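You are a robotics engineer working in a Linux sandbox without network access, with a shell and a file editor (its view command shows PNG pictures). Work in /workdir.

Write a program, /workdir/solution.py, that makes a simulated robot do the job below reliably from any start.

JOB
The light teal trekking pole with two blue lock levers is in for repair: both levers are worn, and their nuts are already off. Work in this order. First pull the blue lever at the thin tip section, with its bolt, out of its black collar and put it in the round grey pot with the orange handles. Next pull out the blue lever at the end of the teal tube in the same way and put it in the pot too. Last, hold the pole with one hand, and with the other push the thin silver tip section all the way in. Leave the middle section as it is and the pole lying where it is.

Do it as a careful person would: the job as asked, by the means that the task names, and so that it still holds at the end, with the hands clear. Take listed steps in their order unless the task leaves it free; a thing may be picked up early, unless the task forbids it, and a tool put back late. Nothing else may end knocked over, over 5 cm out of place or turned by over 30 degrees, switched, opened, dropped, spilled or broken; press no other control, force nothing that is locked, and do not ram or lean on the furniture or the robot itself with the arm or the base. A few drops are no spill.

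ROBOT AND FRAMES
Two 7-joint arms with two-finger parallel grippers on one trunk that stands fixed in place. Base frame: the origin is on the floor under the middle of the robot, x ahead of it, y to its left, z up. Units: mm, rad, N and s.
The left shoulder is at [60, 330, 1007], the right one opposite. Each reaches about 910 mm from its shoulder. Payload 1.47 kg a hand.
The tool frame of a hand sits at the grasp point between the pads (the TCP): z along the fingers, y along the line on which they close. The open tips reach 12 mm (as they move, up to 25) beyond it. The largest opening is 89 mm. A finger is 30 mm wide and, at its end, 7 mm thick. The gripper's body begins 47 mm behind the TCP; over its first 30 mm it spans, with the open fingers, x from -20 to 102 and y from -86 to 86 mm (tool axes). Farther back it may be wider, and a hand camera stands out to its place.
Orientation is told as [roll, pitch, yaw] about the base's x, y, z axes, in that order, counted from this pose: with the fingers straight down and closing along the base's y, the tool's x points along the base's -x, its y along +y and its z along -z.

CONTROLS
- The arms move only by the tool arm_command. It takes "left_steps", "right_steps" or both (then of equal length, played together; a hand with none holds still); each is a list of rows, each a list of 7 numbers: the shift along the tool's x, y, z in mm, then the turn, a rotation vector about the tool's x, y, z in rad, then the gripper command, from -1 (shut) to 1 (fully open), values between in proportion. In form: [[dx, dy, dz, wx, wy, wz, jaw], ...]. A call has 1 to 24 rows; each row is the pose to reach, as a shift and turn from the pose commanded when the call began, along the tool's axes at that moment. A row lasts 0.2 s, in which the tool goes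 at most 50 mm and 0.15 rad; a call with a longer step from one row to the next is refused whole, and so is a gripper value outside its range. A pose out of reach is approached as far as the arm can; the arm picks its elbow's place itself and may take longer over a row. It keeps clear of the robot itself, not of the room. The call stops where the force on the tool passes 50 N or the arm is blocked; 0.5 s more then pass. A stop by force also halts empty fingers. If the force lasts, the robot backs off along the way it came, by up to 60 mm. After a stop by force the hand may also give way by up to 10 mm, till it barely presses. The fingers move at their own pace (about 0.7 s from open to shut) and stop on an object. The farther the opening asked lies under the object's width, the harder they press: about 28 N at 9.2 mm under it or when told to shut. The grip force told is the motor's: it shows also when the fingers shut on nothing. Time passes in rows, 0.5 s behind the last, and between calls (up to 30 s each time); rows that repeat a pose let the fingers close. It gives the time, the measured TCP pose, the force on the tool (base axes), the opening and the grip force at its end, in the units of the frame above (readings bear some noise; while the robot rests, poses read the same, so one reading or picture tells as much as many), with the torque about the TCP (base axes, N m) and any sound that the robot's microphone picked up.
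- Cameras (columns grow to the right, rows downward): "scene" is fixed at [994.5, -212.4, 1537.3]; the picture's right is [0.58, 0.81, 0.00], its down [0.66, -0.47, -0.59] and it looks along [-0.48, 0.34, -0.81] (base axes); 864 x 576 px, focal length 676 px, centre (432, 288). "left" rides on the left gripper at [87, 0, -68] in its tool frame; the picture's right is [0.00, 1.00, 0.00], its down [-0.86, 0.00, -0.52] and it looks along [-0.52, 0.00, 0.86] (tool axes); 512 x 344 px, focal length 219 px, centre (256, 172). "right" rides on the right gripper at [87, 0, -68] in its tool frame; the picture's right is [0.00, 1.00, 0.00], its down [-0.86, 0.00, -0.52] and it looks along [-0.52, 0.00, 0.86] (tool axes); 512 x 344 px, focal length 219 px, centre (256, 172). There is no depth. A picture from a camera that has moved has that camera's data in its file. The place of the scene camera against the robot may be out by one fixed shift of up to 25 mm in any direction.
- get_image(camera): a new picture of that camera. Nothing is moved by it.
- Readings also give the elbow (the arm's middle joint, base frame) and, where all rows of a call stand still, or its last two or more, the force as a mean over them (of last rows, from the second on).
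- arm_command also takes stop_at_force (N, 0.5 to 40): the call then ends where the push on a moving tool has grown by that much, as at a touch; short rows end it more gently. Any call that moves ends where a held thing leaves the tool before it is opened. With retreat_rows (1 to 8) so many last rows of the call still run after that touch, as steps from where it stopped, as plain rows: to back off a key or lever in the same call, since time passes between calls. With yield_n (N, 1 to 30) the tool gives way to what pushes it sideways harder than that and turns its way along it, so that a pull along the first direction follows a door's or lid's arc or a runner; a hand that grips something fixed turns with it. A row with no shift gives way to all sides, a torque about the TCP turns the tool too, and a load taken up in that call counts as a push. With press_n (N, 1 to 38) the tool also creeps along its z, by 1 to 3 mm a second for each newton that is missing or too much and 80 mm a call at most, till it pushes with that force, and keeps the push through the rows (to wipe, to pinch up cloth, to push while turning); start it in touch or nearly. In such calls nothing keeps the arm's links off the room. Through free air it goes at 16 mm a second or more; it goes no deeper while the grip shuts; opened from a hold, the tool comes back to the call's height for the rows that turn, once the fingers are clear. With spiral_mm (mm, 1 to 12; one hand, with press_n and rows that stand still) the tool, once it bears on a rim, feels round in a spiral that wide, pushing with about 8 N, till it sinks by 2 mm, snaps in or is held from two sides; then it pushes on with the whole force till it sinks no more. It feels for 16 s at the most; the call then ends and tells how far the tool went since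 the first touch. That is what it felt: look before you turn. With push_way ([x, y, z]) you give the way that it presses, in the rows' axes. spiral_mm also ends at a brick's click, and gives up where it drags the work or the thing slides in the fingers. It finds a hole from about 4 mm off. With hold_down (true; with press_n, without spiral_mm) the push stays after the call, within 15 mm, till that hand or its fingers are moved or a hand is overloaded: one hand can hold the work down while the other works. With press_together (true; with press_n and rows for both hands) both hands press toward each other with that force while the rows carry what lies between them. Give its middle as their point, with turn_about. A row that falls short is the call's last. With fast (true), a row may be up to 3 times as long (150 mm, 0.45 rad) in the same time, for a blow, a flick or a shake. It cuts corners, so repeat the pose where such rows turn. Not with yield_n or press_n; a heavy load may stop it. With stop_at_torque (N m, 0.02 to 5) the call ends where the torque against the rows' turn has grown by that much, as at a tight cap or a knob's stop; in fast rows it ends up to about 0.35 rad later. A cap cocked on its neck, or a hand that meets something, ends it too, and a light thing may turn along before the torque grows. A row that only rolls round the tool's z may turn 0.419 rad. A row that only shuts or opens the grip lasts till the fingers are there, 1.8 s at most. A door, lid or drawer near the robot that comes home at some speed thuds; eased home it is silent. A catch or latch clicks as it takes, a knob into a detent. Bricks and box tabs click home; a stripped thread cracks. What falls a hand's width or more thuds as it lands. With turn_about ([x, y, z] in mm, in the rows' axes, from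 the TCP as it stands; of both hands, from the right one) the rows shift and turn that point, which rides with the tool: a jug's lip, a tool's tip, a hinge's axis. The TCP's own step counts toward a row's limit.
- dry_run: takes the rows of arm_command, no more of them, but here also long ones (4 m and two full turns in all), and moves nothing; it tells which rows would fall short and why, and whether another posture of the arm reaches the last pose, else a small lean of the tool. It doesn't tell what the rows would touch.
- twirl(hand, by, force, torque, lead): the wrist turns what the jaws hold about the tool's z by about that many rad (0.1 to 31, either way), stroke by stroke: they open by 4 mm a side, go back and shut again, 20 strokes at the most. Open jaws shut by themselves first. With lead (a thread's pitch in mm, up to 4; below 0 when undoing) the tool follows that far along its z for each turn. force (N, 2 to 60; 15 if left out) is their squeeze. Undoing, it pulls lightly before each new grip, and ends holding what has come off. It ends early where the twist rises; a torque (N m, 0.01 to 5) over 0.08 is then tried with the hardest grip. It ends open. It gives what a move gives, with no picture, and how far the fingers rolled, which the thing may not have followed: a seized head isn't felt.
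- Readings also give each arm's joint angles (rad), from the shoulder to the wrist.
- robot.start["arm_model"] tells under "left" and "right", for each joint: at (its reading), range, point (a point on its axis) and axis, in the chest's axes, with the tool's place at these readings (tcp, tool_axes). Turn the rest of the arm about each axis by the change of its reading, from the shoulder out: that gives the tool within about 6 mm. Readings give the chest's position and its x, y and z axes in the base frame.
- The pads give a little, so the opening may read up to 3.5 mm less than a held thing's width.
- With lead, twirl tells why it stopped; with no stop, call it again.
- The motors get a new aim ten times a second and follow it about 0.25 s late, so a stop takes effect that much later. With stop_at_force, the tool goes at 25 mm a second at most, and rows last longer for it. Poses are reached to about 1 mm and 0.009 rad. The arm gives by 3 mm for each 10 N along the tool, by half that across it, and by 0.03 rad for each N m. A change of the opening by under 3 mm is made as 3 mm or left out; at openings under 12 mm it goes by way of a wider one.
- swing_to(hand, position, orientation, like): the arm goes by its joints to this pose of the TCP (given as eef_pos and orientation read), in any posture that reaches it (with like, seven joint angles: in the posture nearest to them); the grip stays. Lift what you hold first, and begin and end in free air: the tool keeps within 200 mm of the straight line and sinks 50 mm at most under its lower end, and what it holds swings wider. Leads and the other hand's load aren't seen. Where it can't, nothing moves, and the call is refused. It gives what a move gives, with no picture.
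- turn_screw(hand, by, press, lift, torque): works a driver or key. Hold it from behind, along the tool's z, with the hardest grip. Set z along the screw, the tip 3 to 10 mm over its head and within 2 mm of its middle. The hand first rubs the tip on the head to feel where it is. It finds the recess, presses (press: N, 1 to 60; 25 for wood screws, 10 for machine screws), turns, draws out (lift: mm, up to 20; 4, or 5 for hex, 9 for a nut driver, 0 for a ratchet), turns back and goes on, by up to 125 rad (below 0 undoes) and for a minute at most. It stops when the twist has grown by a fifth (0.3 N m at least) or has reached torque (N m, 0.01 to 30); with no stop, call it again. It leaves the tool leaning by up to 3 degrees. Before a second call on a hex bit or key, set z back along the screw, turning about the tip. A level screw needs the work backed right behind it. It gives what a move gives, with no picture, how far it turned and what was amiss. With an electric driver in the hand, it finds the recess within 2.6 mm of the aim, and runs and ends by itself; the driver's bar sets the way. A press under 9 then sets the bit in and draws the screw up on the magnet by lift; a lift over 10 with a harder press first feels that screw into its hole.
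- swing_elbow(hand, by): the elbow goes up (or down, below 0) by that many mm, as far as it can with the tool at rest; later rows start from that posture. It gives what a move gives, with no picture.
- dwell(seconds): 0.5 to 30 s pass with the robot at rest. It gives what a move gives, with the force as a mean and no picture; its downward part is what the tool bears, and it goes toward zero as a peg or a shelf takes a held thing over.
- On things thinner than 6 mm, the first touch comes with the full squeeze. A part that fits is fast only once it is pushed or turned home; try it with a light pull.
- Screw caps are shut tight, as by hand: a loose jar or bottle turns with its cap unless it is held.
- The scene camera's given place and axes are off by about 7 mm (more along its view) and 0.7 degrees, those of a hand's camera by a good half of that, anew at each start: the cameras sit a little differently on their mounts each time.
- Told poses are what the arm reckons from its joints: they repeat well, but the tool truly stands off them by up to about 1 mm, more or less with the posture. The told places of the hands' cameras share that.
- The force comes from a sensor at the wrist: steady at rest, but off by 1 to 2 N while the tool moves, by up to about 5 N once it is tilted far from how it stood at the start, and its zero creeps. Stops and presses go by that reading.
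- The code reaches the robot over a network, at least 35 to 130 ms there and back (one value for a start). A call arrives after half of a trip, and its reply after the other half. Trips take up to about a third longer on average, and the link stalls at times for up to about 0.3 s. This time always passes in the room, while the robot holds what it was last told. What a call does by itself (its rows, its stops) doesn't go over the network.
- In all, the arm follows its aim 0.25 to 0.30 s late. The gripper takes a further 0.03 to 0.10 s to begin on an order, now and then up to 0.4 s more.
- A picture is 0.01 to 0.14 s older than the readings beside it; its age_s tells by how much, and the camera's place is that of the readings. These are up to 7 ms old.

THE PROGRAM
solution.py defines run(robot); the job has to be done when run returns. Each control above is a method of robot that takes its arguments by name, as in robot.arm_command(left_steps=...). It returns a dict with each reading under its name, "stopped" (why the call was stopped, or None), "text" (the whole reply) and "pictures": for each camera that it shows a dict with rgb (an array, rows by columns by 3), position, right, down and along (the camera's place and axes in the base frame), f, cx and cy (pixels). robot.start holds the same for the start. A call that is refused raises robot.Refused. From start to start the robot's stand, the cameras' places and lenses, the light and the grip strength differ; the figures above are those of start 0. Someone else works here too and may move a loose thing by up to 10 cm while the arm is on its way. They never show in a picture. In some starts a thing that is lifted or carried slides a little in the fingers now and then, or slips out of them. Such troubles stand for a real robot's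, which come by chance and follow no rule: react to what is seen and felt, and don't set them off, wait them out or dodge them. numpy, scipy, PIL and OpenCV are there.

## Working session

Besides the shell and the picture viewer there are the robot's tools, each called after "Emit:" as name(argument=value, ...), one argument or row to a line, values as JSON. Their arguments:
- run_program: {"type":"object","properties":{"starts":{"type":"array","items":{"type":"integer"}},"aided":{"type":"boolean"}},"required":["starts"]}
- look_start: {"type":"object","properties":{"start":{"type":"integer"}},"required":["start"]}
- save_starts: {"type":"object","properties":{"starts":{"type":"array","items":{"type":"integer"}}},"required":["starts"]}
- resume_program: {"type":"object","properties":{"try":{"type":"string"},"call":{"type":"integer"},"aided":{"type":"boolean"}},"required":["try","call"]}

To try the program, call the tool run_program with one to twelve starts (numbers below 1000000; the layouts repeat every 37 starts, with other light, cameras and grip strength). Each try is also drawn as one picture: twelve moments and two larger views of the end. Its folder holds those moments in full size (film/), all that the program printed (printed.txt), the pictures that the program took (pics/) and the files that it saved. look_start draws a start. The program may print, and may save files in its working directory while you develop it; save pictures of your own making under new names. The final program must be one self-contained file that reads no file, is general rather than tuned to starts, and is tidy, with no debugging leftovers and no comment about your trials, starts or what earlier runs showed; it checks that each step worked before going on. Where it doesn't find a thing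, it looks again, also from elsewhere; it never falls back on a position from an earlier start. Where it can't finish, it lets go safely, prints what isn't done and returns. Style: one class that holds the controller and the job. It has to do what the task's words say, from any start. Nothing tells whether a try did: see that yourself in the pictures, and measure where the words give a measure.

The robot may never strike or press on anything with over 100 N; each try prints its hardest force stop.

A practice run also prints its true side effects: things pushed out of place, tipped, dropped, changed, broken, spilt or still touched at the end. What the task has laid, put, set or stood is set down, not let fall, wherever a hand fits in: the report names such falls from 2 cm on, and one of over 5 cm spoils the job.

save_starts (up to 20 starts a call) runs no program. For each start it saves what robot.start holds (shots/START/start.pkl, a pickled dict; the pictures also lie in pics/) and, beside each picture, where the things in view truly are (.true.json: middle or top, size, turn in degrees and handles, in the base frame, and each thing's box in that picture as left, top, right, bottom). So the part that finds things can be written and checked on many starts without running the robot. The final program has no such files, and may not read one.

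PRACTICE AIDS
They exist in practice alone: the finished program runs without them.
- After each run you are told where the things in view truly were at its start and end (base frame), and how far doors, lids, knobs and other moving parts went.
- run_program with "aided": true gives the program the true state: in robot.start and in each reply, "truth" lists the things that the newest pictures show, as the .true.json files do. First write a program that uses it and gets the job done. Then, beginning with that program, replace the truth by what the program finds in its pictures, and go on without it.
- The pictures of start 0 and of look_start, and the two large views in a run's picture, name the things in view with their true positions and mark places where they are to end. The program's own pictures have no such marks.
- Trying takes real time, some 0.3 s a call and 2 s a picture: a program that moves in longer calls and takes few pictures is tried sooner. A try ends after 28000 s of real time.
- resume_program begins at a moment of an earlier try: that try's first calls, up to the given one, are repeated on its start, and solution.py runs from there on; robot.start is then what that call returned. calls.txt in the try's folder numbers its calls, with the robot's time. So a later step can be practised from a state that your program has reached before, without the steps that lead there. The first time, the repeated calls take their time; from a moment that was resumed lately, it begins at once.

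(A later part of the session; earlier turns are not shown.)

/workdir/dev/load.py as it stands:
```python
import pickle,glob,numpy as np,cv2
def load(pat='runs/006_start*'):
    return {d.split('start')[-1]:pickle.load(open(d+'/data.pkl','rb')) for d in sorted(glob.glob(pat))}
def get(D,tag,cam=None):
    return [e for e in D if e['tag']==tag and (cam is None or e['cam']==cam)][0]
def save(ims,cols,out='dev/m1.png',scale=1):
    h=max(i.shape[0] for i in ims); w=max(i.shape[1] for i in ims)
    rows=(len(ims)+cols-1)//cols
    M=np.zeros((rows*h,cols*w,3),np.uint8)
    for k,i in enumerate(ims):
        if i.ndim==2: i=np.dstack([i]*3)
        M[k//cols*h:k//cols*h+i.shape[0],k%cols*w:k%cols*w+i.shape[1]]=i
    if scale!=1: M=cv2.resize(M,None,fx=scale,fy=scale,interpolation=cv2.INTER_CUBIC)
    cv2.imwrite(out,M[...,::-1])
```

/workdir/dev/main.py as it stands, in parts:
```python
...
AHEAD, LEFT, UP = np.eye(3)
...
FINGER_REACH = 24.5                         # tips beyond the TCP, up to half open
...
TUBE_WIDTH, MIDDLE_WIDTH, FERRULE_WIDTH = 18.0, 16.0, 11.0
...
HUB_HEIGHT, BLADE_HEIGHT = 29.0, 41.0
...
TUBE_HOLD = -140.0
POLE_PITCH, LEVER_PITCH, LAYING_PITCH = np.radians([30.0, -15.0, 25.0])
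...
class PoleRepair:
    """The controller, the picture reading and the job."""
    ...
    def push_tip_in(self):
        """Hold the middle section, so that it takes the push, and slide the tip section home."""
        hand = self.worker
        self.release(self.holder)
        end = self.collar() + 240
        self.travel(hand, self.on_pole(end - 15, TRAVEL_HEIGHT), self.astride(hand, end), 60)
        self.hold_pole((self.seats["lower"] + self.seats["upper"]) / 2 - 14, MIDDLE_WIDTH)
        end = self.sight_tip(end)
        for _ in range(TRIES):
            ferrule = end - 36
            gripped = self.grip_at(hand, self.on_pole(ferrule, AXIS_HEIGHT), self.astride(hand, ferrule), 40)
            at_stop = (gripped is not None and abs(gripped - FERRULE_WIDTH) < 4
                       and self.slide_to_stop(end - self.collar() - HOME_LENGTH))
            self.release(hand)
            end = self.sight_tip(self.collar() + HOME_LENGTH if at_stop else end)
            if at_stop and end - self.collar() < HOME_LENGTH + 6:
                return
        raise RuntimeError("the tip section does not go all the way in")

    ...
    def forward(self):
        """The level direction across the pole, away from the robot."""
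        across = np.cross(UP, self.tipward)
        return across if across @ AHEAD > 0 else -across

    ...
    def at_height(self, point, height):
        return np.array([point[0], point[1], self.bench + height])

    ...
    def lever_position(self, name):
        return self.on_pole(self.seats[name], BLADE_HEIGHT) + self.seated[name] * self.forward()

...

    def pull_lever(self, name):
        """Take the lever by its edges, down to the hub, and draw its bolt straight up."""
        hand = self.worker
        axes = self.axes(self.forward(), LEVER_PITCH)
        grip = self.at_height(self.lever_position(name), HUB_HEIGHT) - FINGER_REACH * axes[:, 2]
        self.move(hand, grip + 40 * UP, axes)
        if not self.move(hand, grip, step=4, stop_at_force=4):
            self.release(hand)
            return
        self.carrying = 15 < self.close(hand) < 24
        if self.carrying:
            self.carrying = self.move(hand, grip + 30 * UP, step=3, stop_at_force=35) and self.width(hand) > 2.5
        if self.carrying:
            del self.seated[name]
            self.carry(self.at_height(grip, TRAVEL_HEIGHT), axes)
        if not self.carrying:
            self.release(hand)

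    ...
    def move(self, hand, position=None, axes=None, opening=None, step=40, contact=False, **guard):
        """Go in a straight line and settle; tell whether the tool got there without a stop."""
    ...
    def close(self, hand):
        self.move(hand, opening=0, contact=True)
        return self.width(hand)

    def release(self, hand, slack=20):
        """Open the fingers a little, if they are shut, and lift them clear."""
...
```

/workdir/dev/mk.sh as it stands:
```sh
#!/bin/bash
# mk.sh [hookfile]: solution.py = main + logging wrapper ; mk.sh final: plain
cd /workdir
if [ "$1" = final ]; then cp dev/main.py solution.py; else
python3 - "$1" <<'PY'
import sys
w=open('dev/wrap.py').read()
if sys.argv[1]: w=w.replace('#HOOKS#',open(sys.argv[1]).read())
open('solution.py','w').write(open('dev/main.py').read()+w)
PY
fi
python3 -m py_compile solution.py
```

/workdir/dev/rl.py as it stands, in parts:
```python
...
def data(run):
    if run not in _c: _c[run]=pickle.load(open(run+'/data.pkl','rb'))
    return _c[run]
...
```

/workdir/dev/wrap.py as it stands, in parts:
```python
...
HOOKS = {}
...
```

```bash
cd /workdir && awk '/remove_lever.upper/{f=1} f' runs/016_start4/log.txt | grep -v "give_way\|look(\|release(" | cut -c1-175 | sed -n 12,36p; echo; awk '/^push_tip/{f=1} f' runs/016_start8/log.txt | grep -v "give_way\|look(\|release(" | cut -c1-175 | head -50
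```

```text
      move(left,[671.  174.7 738.3]) -> True | t152 at [671.0, 174.7, 738.5] F[-0.6, 0.0, -0.4] w47.6 
      move(left)opening=0 contact=True -> True | t154 at [671.0, 174.7, 738.5] F[-0.7, 0.0, -0.4] w18.0 
  sight_lever(upper) -> True
    move(right,[646.9  11.2 939.6],R[ -0. -15.   0.],45) -> True | t157 at [646.6, 11.6, 940.1] F[0.1, -0.3, 0.5] w44.8 
    track_pole(view) -> True | o[673.   34.1 721.6] dir-8 bench 707.6 seats {'upper': 23, 'lower': 150}
    lever_near(view,23.4) -> (26.1,-22.8)
    move(right,[647.8  10.9 819.6],R[ -0. -15.  -0.],45) -> True | t159 at [647.2, 11.3, 819.5] F[0.1, -0.7, 0.4] w44.8 
    lever_near(view,26.1) -> (27.7,-23.3)
  pull_lever(upper) -> None
    move(right,[643.1   6.6 800.2],R[ -0. -15.  -0.]) -> True | t161 at [643.0, 6.8, 800.6] F[-0.3, -0.7, 0.4] w44.8 
    move(right,[643.1   6.6 760.2])step=4 stop_at_force=4 -> False | t163 at [643.0, 6.5, 778.0] F[0.2, -0.3, 1.1] w44.8 stopped in row 8 (right hand): the force on the tool c
      move(right,[643.    6.5 819.6])step=15 -> True | t165 at [642.9, 7.0, 819.7] F[-0.1, -0.8, 0.2] w44.8 
  sight_lever(upper) -> True
    move(right,[647.7   6.6 939.6],R[ -0. -15.  -0.],45) -> True | t167 at [647.1, 7.0, 939.9] F[-0.2, -0.9, 0.2] w44.8 
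    track_pole(view) -> True | o[672.7  34.2 721.6] dir-8 bench 707.6 seats {'upper': 28, 'lower': 150}
    lever_near(view,27.7) -> (26.2,-22.6)
    move(right,[647.4   6.7 819.6],R[  0. -15.  -0.],45) -> True | t169 at [647.2, 6.7, 819.7] F[-0.3, -0.8, 0.7] w44.8 
    lever_near(view,26.2) -> (27.6,-23.0)
  pull_lever(upper) -> None
    move(right,[643.1   6.8 800.2],R[  0. -15.  -0.]) -> True | t170 at [643.1, 6.9, 800.1] F[-0.2, -0.6, 0.4] w44.8 
    move(right,[643.1   6.8 760.2])step=4 stop_at_force=4 -> False | t172 at [643.5, 7.0, 778.0] F[-0.6, -0.6, 1.7] w44.8 stopped in row 8 (right hand): the force on the tool 
      move(right,[643.5   7.  819.6])step=15 -> True | t174 at [642.7, 7.7, 819.2] F[-0.2, -0.9, 0.0] w44.8 
  sight_lever(upper) -> True
    move(right,[647.4   6.8 939.6],R[  0. -15.  -0.],45) -> True | t176 at [646.6, 7.1, 939.2] F[-0.3, -0.6, 0.3] w44.8 
    track_pole(view) -> True | o[672.9  34.4 721.6] dir-7 bench 707.6 seats {'upper': 28, 'lower': 150}

push_tip_in() -> None
  move(right,[ 704.3 -439.6  819.9],R[  6.  30. -80.],60) -> True | t176 at [703.7, -439.0, 820.8] F[-0.7, 0.2, 0.2] w60.1 
  hold_pole(71.5,16.0) -> None
    move(left,[ 667.9 -129.6  819.9],R[ 0. 30. 97.],48) -> True | t180 at [668.0, -129.7, 820.0] F[-0.5, -0.7, -0.7] w47.5 
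    track_pole(view) -> True | o[660.8 -60.7 721.9] dir121 bench 707.9 seats {'upper': 26, 'lower': 145}
    grip_at(left,[ 669.5 -131.7  721.9],R[ 0. 30. 97.],48) -> 16.1
      move(left,[ 669.5 -131.7  819.9],R[ 0. 30. 97.],48) -> True | t182 at [669.7, -131.4, 820.6] F[-0.5, -0.6, -0.7] w47.5 
      move(left,[ 669.5 -131.7  750.6])step=5 stop_at_force=4 -> True | t186 at [669.5, -131.4, 751.1] F[-0.5, -1.0, -0.9] w47.5 
      move(left,[ 669.5 -131.7  711.6])step=2 stop_at_force=2.5 -> False | t188 at [670.1, -131.9, 735.8] F[-0.4, -0.6, 0.3] w47.5 stopped in row 10 (left hand): the force on 
      move(left,[ 669.5 -131.7  738.8]) -> True | t190 at [668.9, -131.6, 738.9] F[-0.3, -0.5, -0.9] w47.5 
      move(left)opening=0 contact=True -> True | t192 at [669.0, -131.7, 739.0] F[0.0, -0.9, -0.8] w16.1 
  sight_tip(398.7) -> 391.7
    move(right,[ 707.4 -441.6  820.1],R[  6.  30. -80.],60) -> True | t193 at [706.8, -441.7, 821.2] F[-0.7, -0.1, 0.2] w60.1 
    trace_tip(view,398.7) -> 391.7 | o[660.6 -60.7 722.1] dir124 bench 708.1 seats {'upper': 26, 'lower': 145}
    track_collar(view) -> None | o[660.6 -60.7 722.1] dir124 bench 708.1 seats {'upper': 26, 'lower': 145}
  grip_at(right,[ 704.6 -413.7  722.1],R[  0.  30. -83.],40) -> 10.3
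    move(right,[ 704.6 -413.7  820.1],R[  0.  30. -83.],40) -> True | t194 at [704.5, -413.3, 821.4] F[-0.8, 0.4, 0.3] w40.0 
    move(right,[ 704.6 -413.7  750.8])step=5 stop_at_force=4 -> True | t198 at [703.9, -413.7, 751.8] F[-0.7, 0.2, 0.4] w40.0 
    move(right,[ 704.6 -413.7  711.8])step=2 stop_at_force=2.5 -> False | t201 at [704.3, -413.3, 736.1] F[-0.7, -0.2, 0.6] w40.0 stopped in row 10 (right hand): the force on 
    move(right,[ 704.6 -413.7  739.1]) -> True | t202 at [704.5, -414.3, 739.3] F[-0.6, 0.4, 0.0] w40.0 
    move(right)opening=0 contact=True -> True | t204 at [704.5, -414.3, 739.3] F[-0.7, 0.0, -0.1] w10.3 
  slide_to_stop(143.0) -> True
    move(right,[ 688.8 -286.7  739.1])step=5 stop_at_force=20 -> True | t212 at [688.7, -288.5, 739.9] F[0.5, -2.2, 1.2] w10.3 
    move(right,[ 688.4 -283.7  739.1])step=3 contact=True -> True | t213 at [688.4, -286.0, 739.8] F[-1.3, -2.8, 1.4] w10.3 
    move(right,[ 688.  -280.7  739.1])step=3 contact=True -> True | t214 at [688.2, -282.6, 740.0] F[-1.4, -2.8, 1.9] w10.3 
    move(right,[ 687.7 -277.8  739.1])step=3 contact=True -> True | t216 at [687.8, -279.9, 739.9] F[-1.8, -3.1, 1.9] w10.3 
    move(right,[ 687.3 -274.8  739.1])step=3 contact=True -> True | t217 at [687.6, -276.9, 739.9] F[-1.9, -3.1, 1.7] w10.3 
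    move(right,[ 686.9 -271.8  739.1])step=3 contact=True -> True | t218 at [686.9, -273.8, 739.9] F[0.1, -2.7, 0.7] w10.3 
    move(right,[ 686.6 -268.8  739.1])step=3 contact=True -> True | t220 at [686.5, -270.7, 739.9] F[0.1, -2.4, 1.0] w10.3 
    move(right,[ 686.2 -265.8  739.1])step=3 contact=True -> True | t221 at [686.4, -267.9, 740.0] F[-1.6, -3.2, 1.8] w10.3 
    move(right,[ 685.8 -262.9  739.1])step=3 contact=True -> True | t222 at [686.0, -264.9, 739.9] F[-1.5, -3.1, 1.8] w10.3 
    move(right,[ 685.4 -259.9  739.1])step=3 contact=True -> True | t224 at [686.2, -263.3, 739.9] F[-1.3, -4.6, 2.2] w10.3 
    move(right,[ 685.1 -256.9  739.1])step=3 contact=True -> True | t225 at [686.1, -262.0, 740.1] F[-0.2, -6.9, 1.6] w10.3 
    move(right,[ 684.7 -253.9  739.1])step=3 contact=True -> True | t227 at [686.3, -261.4, 740.0] F[0.8, -8.5, 1.2] w10.3 
    move(right,[ 685.7 -261.9  739.1])step=3 contact=True -> True | t228 at [685.8, -263.2, 740.0] F[-0.7, -2.6, 1.3] w10.3 
    move(right)opening=30.3 -> True | t230 at [685.5, -262.1, 739.2] F[-0.7, -0.1, 0.3] w30.8 
    move(right,[ 685.7 -261.9  820.1])step=15 -> True | t232 at [685.3, -261.8, 820.5] F[-0.8, 0.2, -0.2] w30.8 
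  sight_tip(248.7) -> 240.7
    move(right,[ 689.5 -292.6  820.1],R[  0.  30. -83.],60) -> True | t234 at [689.8, -293.0, 820.2] F[-0.9, 0.0, 0.1] w59.6 
    trace_tip(view,248.7) -> 240.7 | o[660.6 -60.7 722.1] dir119 bench 708.1 seats {'upper': 26, 'lower': 145}
    track_collar(view) -> None | o[660.6 -60.7 722.1] dir119 bench 708.1 seats {'upper': 26, 'lower': 141}
withdraw() -> None
    move(left)opening=36.1 -> True | t235 at [669.2, -131.2, 738.9] F[-0.6, -0.8, -0.9] w36.3 
    move(left,[ 669.5 -131.7  820.1])step=15 -> True | t238 at [669.4, -132.0, 820.3] F[0.0, -0.5, -0.8] w36.3 
  park(right) -> None
    move(right,[ 574.8 -311.3  894.1]) -> True | t240 at [575.2, -312.0, 894.8] F[-0.7, 0.1, -0.2] w59.6 
    move(right,[ 460.  -330.   968.1],R[0. 0. 0.],89.0) -> True | t243 at [460.4, -331.8, 969.0] F[-0.7, 0.2, -0.1] w88.9 
  park(left) -> None
    move(left,[564.8  99.2 894.1]) -> True | t246 at [564.4, 99.3, 894.4] F[-0.6, -0.7, -0.5] w36.3 
    move(left,[460.  330.  968.1],R[0. 0. 0.],89.0) -> True | t250 at [459.1, 329.7, 968.4] F[-0.6, -0.8, -0.4] w88.9 
```

```bash
cd /workdir && python3 - <<'E'
s=open('dev/main.py').read()
old=s[s.index("    def pull_lever"):s.index("        self.carrying = 15 < self.close(hand)")]
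new='''    def pull_lever(self, name):
        """Take the lever by its edges, down to the hub, and draw its bolt straight up.

        If the fingers meet something on the way down, they try narrower and with their near edge.
        """
        hand = self.worker
        axes = self.axes(self.forward(), LEVER_PITCH)
        hub = self.at_height(self.lever_position(name), HUB_HEIGHT)
        for opening, offset in ((45, 0), (30, 11)):
            grip = hub - axes @ (offset, 0, FINGER_REACH)
            self.move(hand, grip + 40 * UP, axes, opening)
            if self.move(hand, grip, step=4, stop_at_force=4):
                break
            self.release(hand)
        else:
            return
'''
s=s.replace(old,new)
s=s.replace('''                return
            self.release(hand)
        raise RuntimeError("the pole could not be gripped")''','''                return
            self.release(hand)
            opening = width + 10 if gripped is None else 48
        raise RuntimeError("the pole could not be gripped")''')
open('dev/main.py','w').write(s)
E
(cat dev/h_move.py; echo "SCEN = lambda self: [('pot',(35,-30,0)),('pot',(38,10,0)),('pot',(45,85,0))][_scn(self,3)]") > dev/h_tmp.py; dev/mk.sh dev/h_tmp.py
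```

```text
(no output)
```

Emit:
run_program(
  starts=[2,8,4],
)

```text
start 2: the program ran to its end; ended at 244 s after 130 calls; force stops 0; side effects: none; picture: runs/017_start2/film.png
truly, at the start (base frame, mm): pole twelve middle section middle [720.0, 65.0, 722.0], slid to 80.0 (shut 0.0, open 340.0); camping pot middle [575.0, -19.0, 730.0], turned -90.0 degrees; number twelve trekking pole middle [717.0, 247.0, 729.0], turned -90.0 degrees; pole twelve lower section middle [720.0, -110.0, 721.0], slid to 150.0 (shut 0.0, open 330.0); outer pot handle middle [528.0, 47.0, 732.0], turned to 0.0 degrees (shut 0.0, open 115.0); inner pot handle middle [518.0, 29.0, 732.0], turned to 0.0 degrees (shut 0.0, open 115.0); cam pad middle [572.0, 22.0, 714.0], turned -48.0 degrees; spare thumb nut middle [548.0, -1.0, 714.0], turned -68.0 degrees; pole twelve upper thumb nut middle [535.0, -15.0, 714.0], turned -90.0 degrees; bare lock bolt middle [597.0, -12.0, 732.0], turned -90.0 degrees; white spare lever handle middle [561.0, -58.0, 722.0], turned to 110.0 degrees (shut 0.0, open 110.0); pole twelve lower thumb nut middle [545.0, -40.0, 714.0], turned -90.0 degrees; white spare lever middle [565.0, -45.0, 722.0], turned -79.0 degrees; lock collar middle [609.0, -6.0, 725.0], turned -90.0 degrees; pole twelve worn upper lever handle middle [699.0, 7.0, 742.0], turned to 110.0 degrees (shut 0.0, open 110.0); pole twelve worn lower lever handle middle [699.0, -114.0, 741.0], turned to 110.0 degrees (shut 0.0, open 110.0)
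truly, at the end (base frame, mm): pole twelve middle section middle [717.0, 64.0, 722.0], slid to 80.8 (shut 0.0, open 340.0); worn lower lock lever middle [570.0, -12.0, 718.0], turned -176.0 degrees; camping pot middle [599.0, -52.0, 730.0], turned -92.0 degrees; number twelve trekking pole middle [715.0, 247.0, 729.0], turned -90.0 degrees; worn upper lock lever middle [565.0, -52.0, 721.0], turned -93.0 degrees; pole twelve lower section middle [718.0, 39.0, 722.0], slid to 0.0 (shut 0.0, open 330.0); white spare lever handle middle [584.0, -92.0, 722.0], turned to 110.0 degrees (shut 0.0, open 110.0); white spare lever middle [588.0, -79.0, 722.0], turned -80.0 degrees; pole twelve lower thumb nut middle [569.0, -73.0, 714.0], turned -92.0 degrees; wrist strap middle [720.0, 465.0, 724.0]; pole twelve worn upper lever handle middle [578.0, -52.0, 719.0], turned to 110.0 degrees (shut 0.0, open 110.0); pole twelve upper thumb nut middle [559.0, -47.0, 714.0], turned -92.0 degrees; bare lock bolt middle [621.0, -46.0, 732.0], turned -90.0 degrees; outer pot handle middle [554.0, 15.0, 732.0], turned to 0.0 degrees (shut 0.0, open 115.0); spares drawer middle [612.0, -325.0, 593.0], slid to 0.0 (shut 0.0, open 300.0); pole twelve worn lower lever handle middle [571.0, -25.0, 717.0], turned to 110.0 degrees (shut 0.0, open 110.0)
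truly, parts that move: pole twelve middle section slides from 0 (shut) to 340 (open) mm: 80 at the start, 80 to 80.8 on the way, 80.8 at the end; pole twelve lower section slides from 0 (shut) to 330 (open) mm: 150 at the start, -0 to 150 on the way, 0 at the end; outer pot handle turns from 0 (shut) to 115 (open) degrees: 0 at the start, 0 to 0 on the way, 0 at the end; inner pot handle turns from 0 (shut) to 115 (open) degrees: 0 at the start, 0 to 0 on the way, 0 at the end; white spare lever handle turns from 0 (shut) to 110 (open) degrees: 110 at the start, 110 to 110 on the way, 110 at the end; pole twelve worn upper lever handle turns from 0 (shut) to 110 (open) degrees: 110 at the start, 109.9 to 110 on the way, 110 at the end; pole twelve worn lower lever handle turns from 0 (shut) to 110 (open) degrees: 110 at the start, 109.9 to 110 on the way, 110 at the end; spares drawer slides from 0 (shut) to 300 (open) mm: 0 at the start, 0 to 0 on the way, 0 at the end
** SHIFT ('pot', (35, -30, 0))
Done: both levers are in the pot and the tip section is in.

start 8: the program ran to its end; ended at 231 s after 126 calls; force stops 0; side effects: none; picture: runs/017_start8/film.png
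truly, at the start (base frame, mm): pole twelve middle section middle [620.0, 65.0, 722.0], slid to 80.0 (shut 0.0, open 340.0); camping pot middle [475.0, -19.0, 730.0], turned -90.0 degrees; number twelve trekking pole middle [617.0, 247.0, 729.0], turned -90.0 degrees; pole twelve lower section middle [620.0, -110.0, 721.0], slid to 150.0 (shut 0.0, open 330.0); outer pot handle middle [428.0, 47.0, 732.0], turned to 0.0 degrees (shut 0.0, open 115.0); inner pot handle middle [418.0, 29.0, 732.0], turned to 0.0 degrees (shut 0.0, open 115.0); cam pad middle [472.0, 22.0, 714.0], turned -48.0 degrees; bare lock bolt middle [497.0, -12.0, 732.0], turned -90.0 degrees; spare thumb nut middle [448.0, -1.0, 714.0], turned -68.0 degrees; lock collar middle [509.0, -6.0, 725.0], turned -90.0 degrees; pole twelve upper thumb nut middle [435.0, -15.0, 714.0], turned -90.0 degrees; pole twelve worn upper lever handle middle [599.0, 7.0, 742.0], turned to 110.0 degrees (shut 0.0, open 110.0); pole twelve lower thumb nut middle [445.0, -40.0, 714.0], turned -90.0 degrees; white spare lever handle middle [461.0, -58.0, 722.0], turned to 110.0 degrees (shut 0.0, open 110.0); pole twelve worn lower lever handle middle [599.0, -114.0, 741.0], turned to 110.0 degrees (shut 0.0, open 110.0); tool drawer middle [512.0, 212.0, 593.0], slid to 0.0 (shut 0.0, open 300.0)
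truly, at the end (base frame, mm): pole twelve middle section middle [620.0, 65.0, 722.0], slid to 80.6 (shut 0.0, open 340.0); worn lower lock lever middle [537.0, -46.0, 718.0], turned -81.0 degrees; camping pot middle [510.0, -9.0, 730.0], turned -92.0 degrees; number twelve trekking pole middle [618.0, 248.0, 729.0], turned -90.0 degrees; worn upper lock lever middle [521.0, -35.0, 717.0], turned -75.0 degrees; pole twelve lower section middle [620.0, 40.0, 722.0], slid to 0.0 (shut 0.0, open 330.0); wrist strap middle [623.0, 465.0, 724.0]; outer pot handle middle [464.0, 58.0, 732.0], turned to 0.0 degrees (shut 0.0, open 115.0); inner pot handle middle [454.0, 40.0, 732.0], turned to 0.0 degrees (shut 0.0, open 115.0); white spare lever handle middle [485.0, -46.0, 718.0], turned to 110.0 degrees (shut 0.0, open 110.0); spares drawer middle [512.0, -325.0, 593.0], slid to 0.0 (shut 0.0, open 300.0); white spare lever middle [489.0, -33.0, 718.0], turned -20.0 degrees; pole twelve worn lower lever handle middle [550.0, -44.0, 717.0], turned to 110.0 degrees (shut 0.0, open 110.0); pole twelve lower thumb nut middle [479.0, -30.0, 714.0], turned -91.0 degrees; cam pad middle [507.0, 32.0, 714.0], turned -48.0 degrees; wrist strap middle [737.0, -205.0, 715.0]
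truly, parts that move: pole twelve middle section slides from 0 (shut) to 340 (open) mm: 80 at the start, 80 to 80.6 on the way, 80.6 at the end; pole twelve lower section slides from 0 (shut) to 330 (open) mm: 150 at the start, -0 to 150 on the way, 0 at the end; outer pot handle turns from 0 (shut) to 115 (open) degrees: 0 at the start, 0 to 0 on the way, 0 at the end; inner pot handle turns from 0 (shut) to 115 (open) degrees: 0 at the start, 0 to 0 on the way, 0 at the end; pole twelve worn upper lever handle turns from 0 (shut) to 110 (open) degrees: 110 at the start, 109.5 to 110 on the way, 110 at the end; white spare lever handle turns from 0 (shut) to 110 (open) degrees: 110 at the start, 110 to 110 on the way, 110 at the end; pole twelve worn lower lever handle turns from 0 (shut) to 110 (open) degrees: 110 at the start, 110 to 110 on the way, 110 at the end; tool drawer slides from 0 (shut) to 300 (open) mm: 0 at the start, 0 to 0 on the way, 0 at the end
** SHIFT ('pot', (38, 10, 0))
Done: both levers are in the pot and the tip section is in.

start 4: the program ran to its end; ended at 274 s after 138 calls; force stops 0; side effects: pot was pushed out of place; picture: runs/017_start4/film.png
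truly, at the start (base frame, mm): pole twelve middle section middle [670.0, 65.0, 722.0], slid to 80.0 (shut 0.0, open 340.0); camping pot middle [525.0, -19.0, 730.0], turned -90.0 degrees; number twelve trekking pole middle [667.0, 247.0, 729.0], turned -90.0 degrees; pole twelve lower section middle [670.0, -110.0, 721.0], slid to 150.0 (shut 0.0, open 330.0); outer pot handle middle [478.0, 47.0, 732.0], turned to 0.0 degrees (shut 0.0, open 115.0); inner pot handle middle [468.0, 29.0, 732.0], turned to 0.0 degrees (shut 0.0, open 115.0); cam pad middle [522.0, 22.0, 714.0], turned -48.0 degrees; bare lock bolt middle [547.0, -12.0, 732.0], turned -90.0 degrees; lock collar middle [559.0, -6.0, 725.0], turned -90.0 degrees; pole twelve worn upper lever handle middle [649.0, 7.0, 742.0], turned to 110.0 degrees (shut 0.0, open 110.0); white spare lever handle middle [511.0, -58.0, 722.0], turned to 110.0 degrees (shut 0.0, open 110.0); spare thumb nut middle [498.0, -1.0, 714.0], turned -68.0 degrees; pole twelve lower thumb nut middle [495.0, -40.0, 714.0], turned -90.0 degrees; pole twelve upper thumb nut middle [485.0, -15.0, 714.0], turned -90.0 degrees; pole twelve worn lower lever handle middle [649.0, -114.0, 741.0], turned to 110.0 degrees (shut 0.0, open 110.0); tool drawer middle [562.0, 212.0, 593.0], slid to 0.0 (shut 0.0, open 300.0)
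truly, at the end (base frame, mm): pole twelve middle section middle [668.0, 65.0, 722.0], slid to 80.0 (shut 0.0, open 340.0); camping pot middle [571.0, 66.0, 730.0], turned -90.0 degrees; number twelve trekking pole middle [664.0, 248.0, 729.0], turned -90.0 degrees; worn upper lock lever middle [606.0, 38.0, 727.0], turned -64.0 degrees; pole twelve lower section middle [669.0, 40.0, 722.0], slid to 0.0 (shut 0.0, open 330.0); outer pot handle middle [524.0, 132.0, 732.0], turned to 0.0 degrees (shut 0.0, open 115.0); inner pot handle middle [514.0, 114.0, 732.0], turned to 0.0 degrees (shut 0.0, open 115.0); wrist strap middle [666.0, 465.0, 724.0]; cam pad middle [567.0, 107.0, 714.0], turned -48.0 degrees; spare thumb nut middle [543.0, 84.0, 714.0], turned -68.0 degrees; bare lock bolt middle [592.0, 75.0, 732.0], turned -87.0 degrees; pole twelve upper thumb nut middle [531.0, 69.0, 714.0], turned -90.0 degrees; lock collar middle [604.0, 82.0, 725.0], turned -87.0 degrees; spares drawer middle [562.0, -325.0, 593.0], slid to 0.0 (shut 0.0, open 300.0); pole twelve lower thumb nut middle [541.0, 44.0, 714.0], turned -90.0 degrees; white spare lever middle [560.0, 40.0, 722.0], turned -78.0 degrees
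truly, parts that move: pole twelve middle section slides from 0 (shut) to 340 (open) mm: 80 at the start, 80 to 80.1 on the way, 80 at the end; pole twelve lower section slides from 0 (shut) to 330 (open) mm: 150 at the start, -0 to 150 on the way, 0 at the end; outer pot handle turns from 0 (shut) to 115 (open) degrees: 0 at the start, 0 to 0 on the way, 0 at the end; inner pot handle turns from 0 (shut) to 115 (open) degrees: 0 at the start, 0 to 0 on the way, 0 at the end; pole twelve worn upper lever handle turns from 0 (shut) to 110 (open) degrees: 110 at the start, 109.9 to 110 on the way, 110 at the end; white spare lever handle turns from 0 (shut) to 110 (open) degrees: 110 at the start, 110 to 110 on the way, 110 at the end; pole twelve worn lower lever handle turns from 0 (shut) to 110 (open) degrees: 110 at the start, 109 to 110 on the way, 110 at the end; tool drawer slides from 0 (shut) to 300 (open) mm: 0 at the start, 0 to 0 on the way, 0 at the end
** SHIFT ('pot', (45, 85, 0))
Done: both levers are in the pot and the tip section is in.
```

```bash
cd /workdir && grep -n "clear_spot" -B3 -A6 runs/017_start8/log.txt | grep "look(\|clear_spot\|stop_at" | cut -c1-150; grep "gained" -A5 runs/017_start8/log.txt | grep look
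```

```text
85-      look(right) -> view #11
87:    clear_spot(view,True) -> ([540.8 -34.6 820.1],R[ 0. 25.  0.])
90-    look(right) -> view #12
92-    move(right,[540.8 -34.6 727.1])step=2 stop_at_force=2.5 -> False | t99 at [540.3, -34.2, 757.6] F[0.1, 0.4, 0.3] w18.7 stopped in row 13 (right
126-      look(right) -> view #16
128:    clear_spot(view,True) -> ([542.3 -34.6 820.1],R[ 0. 25.  0.])
131-    look(right) -> view #17
133-    move(right,[542.3 -34.6 727.1])step=2 stop_at_force=2.5 -> False | t138 at [542.8, -35.3, 749.8] F[-0.5, 0.1, 0.6] w18.7 stopped in row 17 (ri
      look(right) -> view #13
      look(right) -> view #18
```

```bash
cd /workdir && cat > dev/t_pics.py <<'E'
from rl import *
run=sys.argv[1]
save([data(run)[int(i)]['pic']['rgb'][:260,110:400] for i in sys.argv[2:]],3,scale=1.6)
E
python3 dev/t_pics.py runs/017_start8 11 12 13 16 17 18
```

```text
(no output)
```

View /workdir/dev/m1.png

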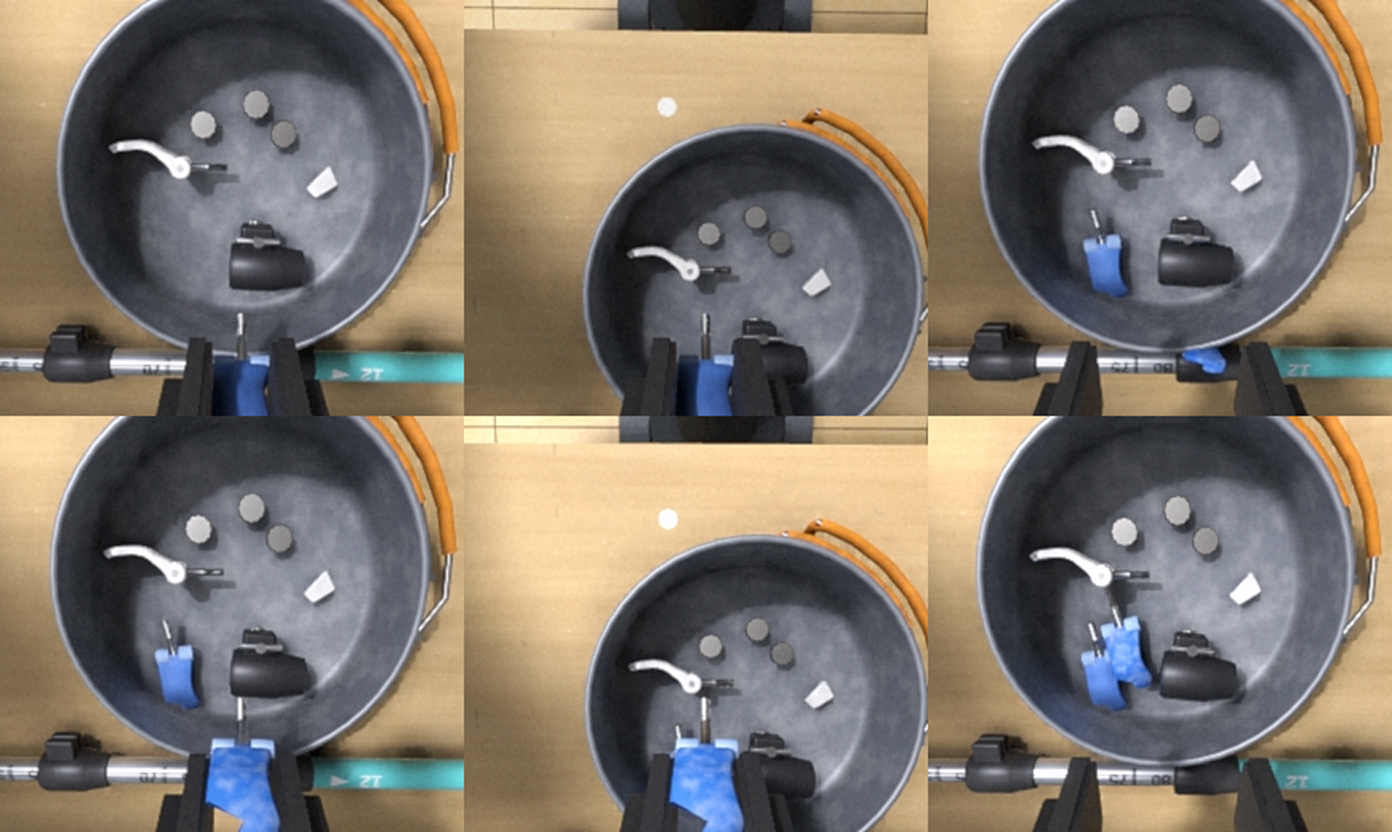

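```bash
cd /workdir && awk '/^push_tip/{f=1} f' runs/017_start8/log.txt | grep -v "give_way\|release(" | cut -c1-175 | head -32; python3 - <<'E'
import sys; sys.path.insert(0,'dev')
from rl import *
D=data('runs/017_start8')
save([e['pic']['rgb'] for e in D[19:]],3)
E
```

```text
push_tip_in() -> None
    move(left)opening=38.0 -> True | t146 at [621.4, 172.9, 738.7] F[-0.4, -0.6, -0.6] w37.6 
    move(left,[621.5 172.9 820.1])step=15 -> True | t148 at [621.7, 172.9, 820.2] F[-0.4, -0.3, -0.9] w37.6 
  move(right,[ 615.7 -352.9  820.1],R[  0.  30. -90.],60) -> True | t152 at [615.3, -352.8, 819.5] F[-0.5, 0.3, 0.2] w60.1 
  hold_pole(73.1,16.0) -> None
    move(left,[618.4 -39.3 820.1],R[ 0. 30. 90.],48) -> True | t154 at [618.2, -39.3, 819.8] F[-0.5, -0.2, -0.5] w47.5 
    look(left) -> view #19
    track_pole(view) -> True | o[620.6  31.9 722.1] dir-11 bench 708.1 seats {'upper': 26, 'lower': 148}
    grip_at(left,[619.9 -41.2 722.1],R[-0. 30. 89.],48) -> None
      move(left,[619.9 -41.2 820.1],R[-0. 30. 89.],48) -> True | t156 at [619.9, -40.8, 820.1] F[-0.4, -0.7, -0.8] w47.5 
      move(left,[619.9 -41.2 750.8])step=5 stop_at_force=4 -> False | t159 at [619.8, -40.9, 767.3] F[-0.4, -0.4, -0.2] w47.5 stopped in row 13 (left hand): the force on the t
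      move(left,[619.8 -40.9 820.1])step=15 -> True | t161 at [619.3, -40.8, 819.7] F[-0.7, -0.6, -0.7] w47.5 
    move(left,[619.9 -41.2 820.1],R[-0. 30. 89.],26.0) -> True | t162 at [619.3, -40.8, 819.6] F[-0.7, -0.7, -0.7] w25.5 
    look(left) -> view #20
    track_pole(view) -> True | o[620.5  32.3 722.1] dir-9 bench 708.1 seats {'upper': 26, 'lower': 148}
    grip_at(left,[619.8 -40.8 722.1],R[-0. 30. 89.],26.0) -> 16.1
      move(left,[619.8 -40.8 820.1],R[-0. 30. 89.],26.0) -> True | t164 at [619.3, -40.8, 819.6] F[-0.7, -0.5, -0.7] w25.5 
      move(left,[619.8 -40.8 750.8])step=5 stop_at_force=4 -> True | t168 at [620.2, -41.1, 750.5] F[-0.5, -0.5, -0.6] w25.5 
      move(left,[619.8 -40.8 711.8])step=2 stop_at_force=2.5 -> False | t170 at [620.4, -41.0, 739.0] F[0.3, -0.8, -0.4] w25.3 stopped in row 8 (left hand): the force on the t
      move(left,[619.8 -40.8 742. ]) -> True | t171 at [619.4, -41.0, 741.8] F[-0.2, -0.4, -0.4] w25.5 
      move(left)opening=0 contact=True -> True | t173 at [619.4, -41.0, 741.8] F[-0.1, -0.4, -0.5] w16.1 
  sight_tip(401.7) -> 394.7
    move(right,[ 617.1 -354.4  823.3],R[ -0.  30. -91.],60) -> True | t174 at [616.3, -354.5, 822.9] F[-0.7, 0.0, -0.1] w60.1 
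    look(right) -> view #21
    trace_tip(view,401.7) -> 394.7 | o[619.8  32.3 725.3] dir-11 bench 711.3 seats {'upper': 26, 'lower': 148}
    track_collar(view) -> None | o[619.8  32.3 725.3] dir-11 bench 711.3 seats {'upper': 26, 'lower': 148}
  grip_at(right,[ 616.  -326.4  725.3],R[  0.  30. -91.],40) -> 10.3
    move(right,[ 616.  -326.4  823.3],R[  0.  30. -91.],40) -> True | t176 at [615.8, -326.1, 822.7] F[-0.7, 0.1, 0.0] w40.0 
    move(right,[ 616.  -326.4  754. ])step=5 stop_at_force=4 -> True | t179 at [616.1, -326.1, 753.4] F[-0.7, 0.3, -0.1] w40.0 
    move(right,[ 616.  -326.4  715. ])step=2 stop_at_force=2.5 -> False | t182 at [615.8, -326.1, 736.5] F[-0.7, 0.2, 0.8] w40.0 stopped in row 11 (right hand): the force on t
    move(right,[ 616.  -326.4  739.5]) -> True | t184 at [615.7, -326.2, 739.6] F[-0.8, -0.1, 0.0] w40.0 
    move(right)opening=0 contact=True -> True | t185 at [615.7, -326.3, 739.5] F[-0.6, -0.1, -0.1] w10.3 
```

View /workdir/dev/m1.png

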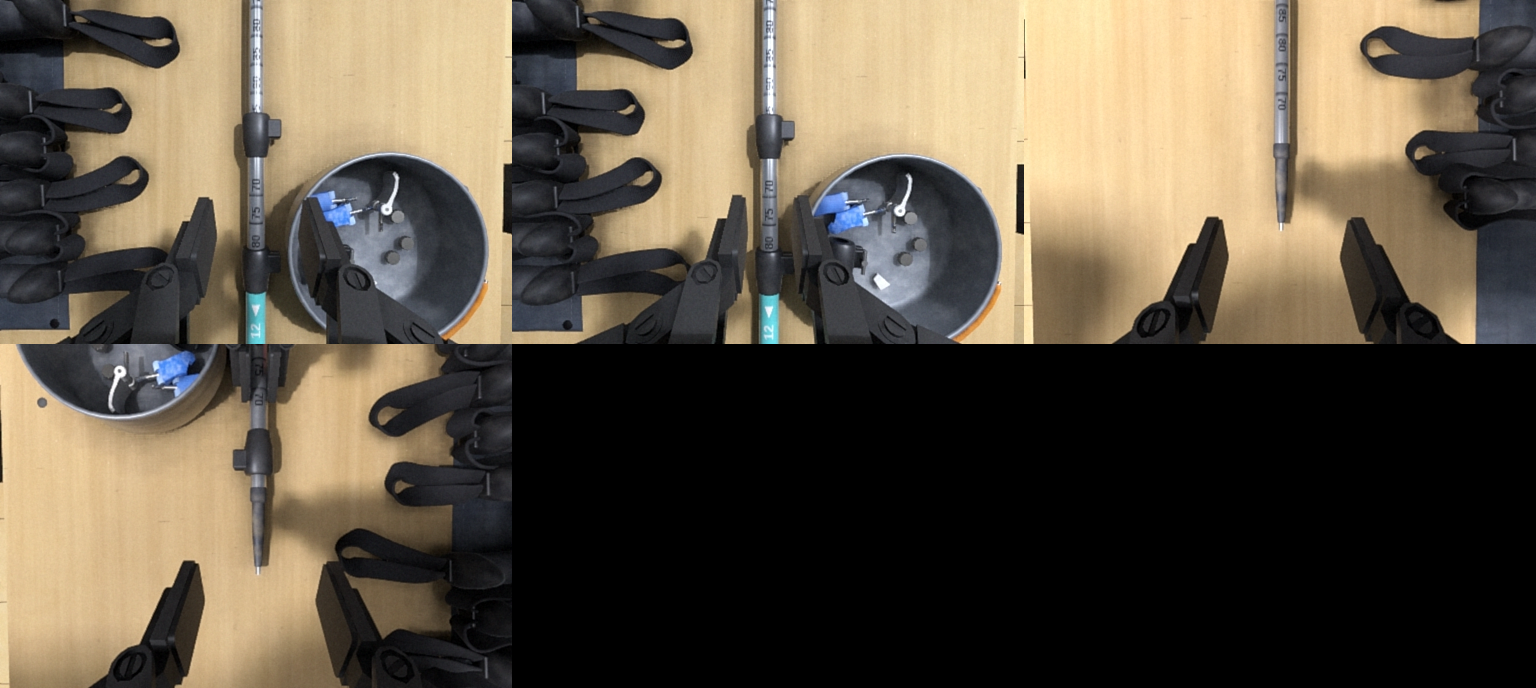

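```bash
cd /workdir && cat > dev/h_tube.py <<'E'
_hp = PoleRepair.hold_pole
def _hold(self, place, width): return _hp(self, TUBE_HOLD, TUBE_WIDTH)
PoleRepair.hold_pole = _hold
def _post_slide(self, r, *a): raise RuntimeError('experiment ends here')
HOOKS['post_slide_to_stop'] = _post_slide
E
dev/mk.sh dev/h_tube.py
```

```text
(no output)
```

Emit:
run_program(
  starts=[0,1],
)

```text
start 0: the program ran to its end; ended at 179 s after 98 calls; force stops 0; side effects: none; picture: runs/018_start0/film.png
truly, at the start (base frame, mm): pole twelve middle section middle [670.0, 115.0, 722.0], slid to 80.0 (shut 0.0, open 340.0); camping pot middle [525.0, 31.0, 730.0], turned -90.0 degrees; number twelve trekking pole middle [667.0, 297.0, 729.0], turned -90.0 degrees; pole twelve lower section middle [670.0, -60.0, 721.0], slid to 150.0 (shut 0.0, open 330.0); outer pot handle middle [478.0, 97.0, 732.0], turned to 0.0 degrees (shut 0.0, open 115.0); inner pot handle middle [468.0, 79.0, 732.0], turned to 0.0 degrees (shut 0.0, open 115.0); bare lock bolt middle [547.0, 38.0, 732.0], turned -90.0 degrees; cam pad middle [522.0, 72.0, 714.0], turned -48.0 degrees; spare thumb nut middle [498.0, 49.0, 714.0], turned -68.0 degrees; pole twelve upper thumb nut middle [485.0, 35.0, 714.0], turned -90.0 degrees; white spare lever handle middle [511.0, -8.0, 722.0], turned to 110.0 degrees (shut 0.0, open 110.0); lock collar middle [559.0, 44.0, 725.0], turned -90.0 degrees; pole twelve lower thumb nut middle [495.0, 10.0, 714.0], turned -90.0 degrees; pole twelve worn upper lever handle middle [649.0, 57.0, 742.0], turned to 110.0 degrees (shut 0.0, open 110.0); pole twelve worn lower lever handle middle [649.0, -64.0, 741.0], turned to 110.0 degrees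 (shut 0.0, open 110.0)
truly, at the end (base frame, mm): pole twelve middle section middle [671.0, 142.0, 722.0], slid to 53.1 (shut 0.0, open 340.0); camping pot middle [525.0, 31.0, 730.0], turned -90.0 degrees; number twelve trekking pole middle [669.0, 297.0, 729.0], turned -90.0 degrees; pole twelve lower section middle [671.0, 117.0, 722.0], slid to 0.0 (shut 0.0, open 330.0); outer pot handle middle [478.0, 97.0, 732.0], turned to 0.0 degrees (shut 0.0, open 115.0); inner pot handle middle [468.0, 79.0, 732.0], turned to 0.0 degrees (shut 0.0, open 115.0); cam pad middle [522.0, 72.0, 714.0], turned -48.0 degrees; wrist strap middle [673.0, 515.0, 724.0]; spare thumb nut middle [498.0, 49.0, 714.0], turned -68.0 degrees; bare lock bolt middle [546.0, 39.0, 732.0], turned -90.0 degrees; lock collar middle [559.0, 46.0, 725.0], turned -90.0 degrees; pole twelve upper thumb nut middle [485.0, 35.0, 714.0], turned -90.0 degrees; spares drawer middle [562.0, -275.0, 593.0], slid to 0.0 (shut 0.0, open 300.0); tool drawer middle [562.0, 262.0, 593.0], slid to 0.0 (shut 0.0, open 300.0); white spare lever handle middle [511.0, -8.0, 722.0], turned to 110.0 degrees (shut 0.0, open 110.0); pole twelve lower thumb nut middle [495.0, 10.0, 714.0], turned -90.0 degrees
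truly, parts that move: pole twelve middle section slides from 0 (shut) to 340 (open) mm: 80 at the start, 53.1 to 80 on the way, 53.1 at the end; pole twelve lower section slides from 0 (shut) to 330 (open) mm: 150 at the start, -0 to 150 on the way, 0 at the end; outer pot handle turns from 0 (shut) to 115 (open) degrees: 0 at the start, 0 to 0 on the way, 0 at the end; inner pot handle turns from 0 (shut) to 115 (open) degrees: 0 at the start, 0 to 0 on the way, 0 at the end; white spare lever handle turns from 0 (shut) to 110 (open) degrees: 110 at the start, 110 to 110 on the way, 110 at the end; pole twelve worn upper lever handle turns from 0 (shut) to 110 (open) degrees: 110 at the start, 109.9 to 110 on the way, 110 at the end; pole twelve worn lower lever handle turns from 0 (shut) to 110 (open) degrees: 110 at the start, 109.9 to 110 on the way, 110 at the end; tool drawer slides from 0 (shut) to 300 (open) mm: 0 at the start, 0 to 0 on the way, 0 at the end
Stopped: experiment ends here. Not done: pushing the tip section in

start 1: the program ran to its end; ended at 186 s after 103 calls; force stops 0; side effects: none; picture: runs/018_start1/film.png
truly, at the start (base frame, mm): pole twelve middle section middle [670.0, 15.0, 722.0], slid to 80.0 (shut 0.0, open 340.0); camping pot middle [525.0, -68.0, 730.0], turned -90.0 degrees; number twelve trekking pole middle [667.0, 198.0, 729.0], turned -90.0 degrees; pole twelve lower section middle [670.0, -160.0, 721.0], slid to 150.0 (shut 0.0, open 330.0); white spare lever handle middle [511.0, -108.0, 722.0], turned to 110.0 degrees (shut 0.0, open 110.0); white spare lever middle [515.0, -95.0, 722.0], turned -79.0 degrees; pole twelve lower thumb nut middle [495.0, -90.0, 714.0], turned -90.0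 degrees; pole twelve worn lower lever handle middle [649.0, -163.0, 741.0], turned to 110.0 degrees (shut 0.0, open 110.0); bare lock bolt middle [547.0, -62.0, 732.0], turned -90.0 degrees; pole twelve upper thumb nut middle [485.0, -65.0, 714.0], turned -90.0 degrees; spare thumb nut middle [498.0, -51.0, 714.0], turned -68.0 degrees; lock collar middle [559.0, -56.0, 725.0], turned -90.0 degrees; inner pot handle middle [468.0, -21.0, 732.0], turned to 0.0 degrees (shut 0.0, open 115.0); outer pot handle middle [478.0, -3.0, 732.0], turned to 0.0 degrees (shut 0.0, open 115.0); wrist strap middle [670.0, 415.0, 724.0]; cam pad middle [522.0, -28.0, 714.0], turned -48.0 degrees
truly, at the end (base frame, mm): pole twelve middle section middle [666.0, 45.0, 722.0], slid to 50.6 (shut 0.0, open 340.0); camping pot middle [525.0, -68.0, 730.0], turned -90.0 degrees; number twelve trekking pole middle [664.0, 198.0, 729.0], turned -90.0 degrees; pole twelve lower section middle [666.0, 20.0, 722.0], slid to 0.0 (shut 0.0, open 330.0); wrist strap middle [670.0, 415.0, 724.0]; white spare lever handle middle [511.0, -108.0, 722.0], turned to 110.0 degrees (shut 0.0, open 110.0); white spare lever middle [515.0, -95.0, 722.0], turned -79.0 degrees; pole twelve worn upper lever handle middle [560.0, -102.0, 724.0], turned to 110.0 degrees (shut 0.0, open 110.0); pole twelve lower thumb nut middle [495.0, -90.0, 714.0], turned -90.0 degrees; pole twelve worn lower lever handle middle [565.0, -91.0, 721.0], turned to 110.0 degrees (shut 0.0, open 110.0); bare lock bolt middle [547.0, -61.0, 732.0], turned -90.0 degrees; pole twelve upper thumb nut middle [485.0, -65.0, 714.0], turned -90.0 degrees; spare thumb nut middle [498.0, -51.0, 714.0], turned -68.0 degrees; lock collar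 middle [559.0, -54.0, 725.0], turned -90.0 degrees; inner pot handle middle [468.0, -21.0, 732.0], turned to 0.0 degrees (shut 0.0, open 115.0); spares drawer middle [562.0, -375.0, 593.0], slid to 0.0 (shut 0.0, open 300.0)
truly, parts that move: pole twelve middle section slides from 0 (shut) to 340 (open) mm: 80 at the start, 50.5 to 80 on the way, 50.6 at the end; pole twelve lower section slides from 0 (shut) to 330 (open) mm: 150 at the start, -0 to 150 on the way, 0 at the end; white spare lever handle turns from 0 (shut) to 110 (open) degrees: 110 at the start, 110 to 110 on the way, 110 at the end; pole twelve worn lower lever handle turns from 0 (shut) to 110 (open) degrees: 110 at the start, 110 to 110 on the way, 110 at the end; inner pot handle turns from 0 (shut) to 115 (open) degrees: 0 at the start, 0 to 0 on the way, 0 at the end; outer pot handle turns from 0 (shut) to 115 (open) degrees: 0 at the start, 0 to 0 on the way, 0 at the end; pole twelve worn upper lever handle turns from 0 (shut) to 110 (open) degrees: 110 at the start, 109.9 to 110 on the way, 110 at the end; spares drawer slides from 0 (shut) to 300 (open) mm: 0 at the start, 0 to 0 on the way, 0 at the end
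Stopped: experiment ends here. Not done: pushing the tip section in
```

```bash
cd /workdir && for s in 0 1; do awk '/slide_to_stop/{f=1} f' runs/018_start$s/log.txt | sed -n 1,20p | sed 's/.*| //' | cut -c1-70; done
```

```text
  slide_to_stop(146.0) -> False
t135 at [670.5, -149.3, 740.0] F[-0.5, -3.2, 0.5] w10.4 
t136 at [670.4, -145.8, 740.3] F[0.0, -3.0, 0.5] w10.4 
t138 at [670.6, -143.1, 740.3] F[-0.6, -2.8, 1.9] w10.4 
t139 at [670.6, -140.3, 740.3] F[0.4, -3.1, 0.3] w10.4 
t141 at [670.5, -137.8, 740.3] F[0.2, -3.2, 0.1] w10.4 
t142 at [670.6, -133.4, 740.1] F[-1.7, -3.5, 2.3] w10.4 
t144 at [670.6, -129.8, 740.3] F[0.3, -2.9, 1.4] w10.4 
t145 at [670.6, -127.3, 740.4] F[-0.6, -3.2, 1.9] w10.4 
t146 at [670.6, -123.9, 740.5] F[-0.3, -3.1, 1.5] w10.4 
t148 at [670.8, -122.5, 740.2] F[0.5, -4.7, 1.2] w10.4 
t149 at [670.9, -119.3, 740.4] F[-0.1, -4.4, 1.5] w10.4 
t151 at [670.9, -116.9, 740.5] F[0.2, -4.6, 1.6] w10.4 
t152 at [670.9, -113.1, 740.4] F[0.2, -4.5, 1.2] w10.4 
t153 at [670.6, -110.4, 740.4] F[0.6, -4.4, 1.2] w10.4 
t155 at [670.7, -106.9, 740.4] F[0.7, -3.7, 0.2] w10.4 
t156 at [670.9, -105.1, 740.3] F[0.0, -4.9, 1.8] w10.4 
t158 at [670.7, -102.1, 740.3] F[-0.2, -4.7, 1.9] w10.4 
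t159 at [670.6, -98.3, 740.3] F[0.2, -4.0, 0.4] w10.4 
withdraw() -> None
  slide_to_stop(148.0) -> False
t140 at [664.8, -248.0, 739.8] F[0.3, -3.3, 0.4] w10.4 
t141 at [664.6, -245.4, 739.7] F[0.2, -3.2, 0.2] w10.4 
t142 at [664.7, -241.9, 739.7] F[0.0, -2.9, 0.6] w10.4 
t144 at [664.7, -239.4, 740.0] F[-0.6, -3.2, 0.7] w10.4 
t145 at [664.8, -236.1, 739.7] F[-1.3, -3.1, 2.4] w10.4 
t147 at [664.7, -233.5, 739.7] F[-0.6, -2.8, 0.8] w10.4 
t148 at [664.7, -229.5, 739.9] F[-0.1, -3.0, 2.3] w10.4 
t150 at [664.9, -227.3, 739.8] F[-0.7, -4.5, 2.6] w10.4 
t151 at [665.2, -225.1, 740.0] F[-0.2, -4.9, 2.1] w10.4 
t152 at [665.6, -222.1, 739.8] F[-0.7, -4.9, 2.4] w10.4 
t154 at [665.6, -219.3, 739.7] F[-0.2, -5.1, 2.5] w10.4 
t155 at [665.3, -216.7, 740.0] F[0.1, -5.3, 2.5] w10.4 
t157 at [665.1, -213.9, 740.0] F[0.4, -4.8, 2.2] w10.4 
t158 at [665.2, -209.7, 740.0] F[-0.1, -5.3, 2.1] w10.4 
t159 at [665.5, -207.0, 739.9] F[-0.9, -5.1, 2.7] w10.4 
t161 at [665.8, -204.0, 739.9] F[-0.4, -5.0, 2.6] w10.4 
t162 at [665.2, -201.2, 740.0] F[0.1, -5.1, 2.6] w10.4 
t164 at [665.5, -198.6, 739.7] F[0.3, -5.2, 2.5] w10.4 
withdraw() -> None
```

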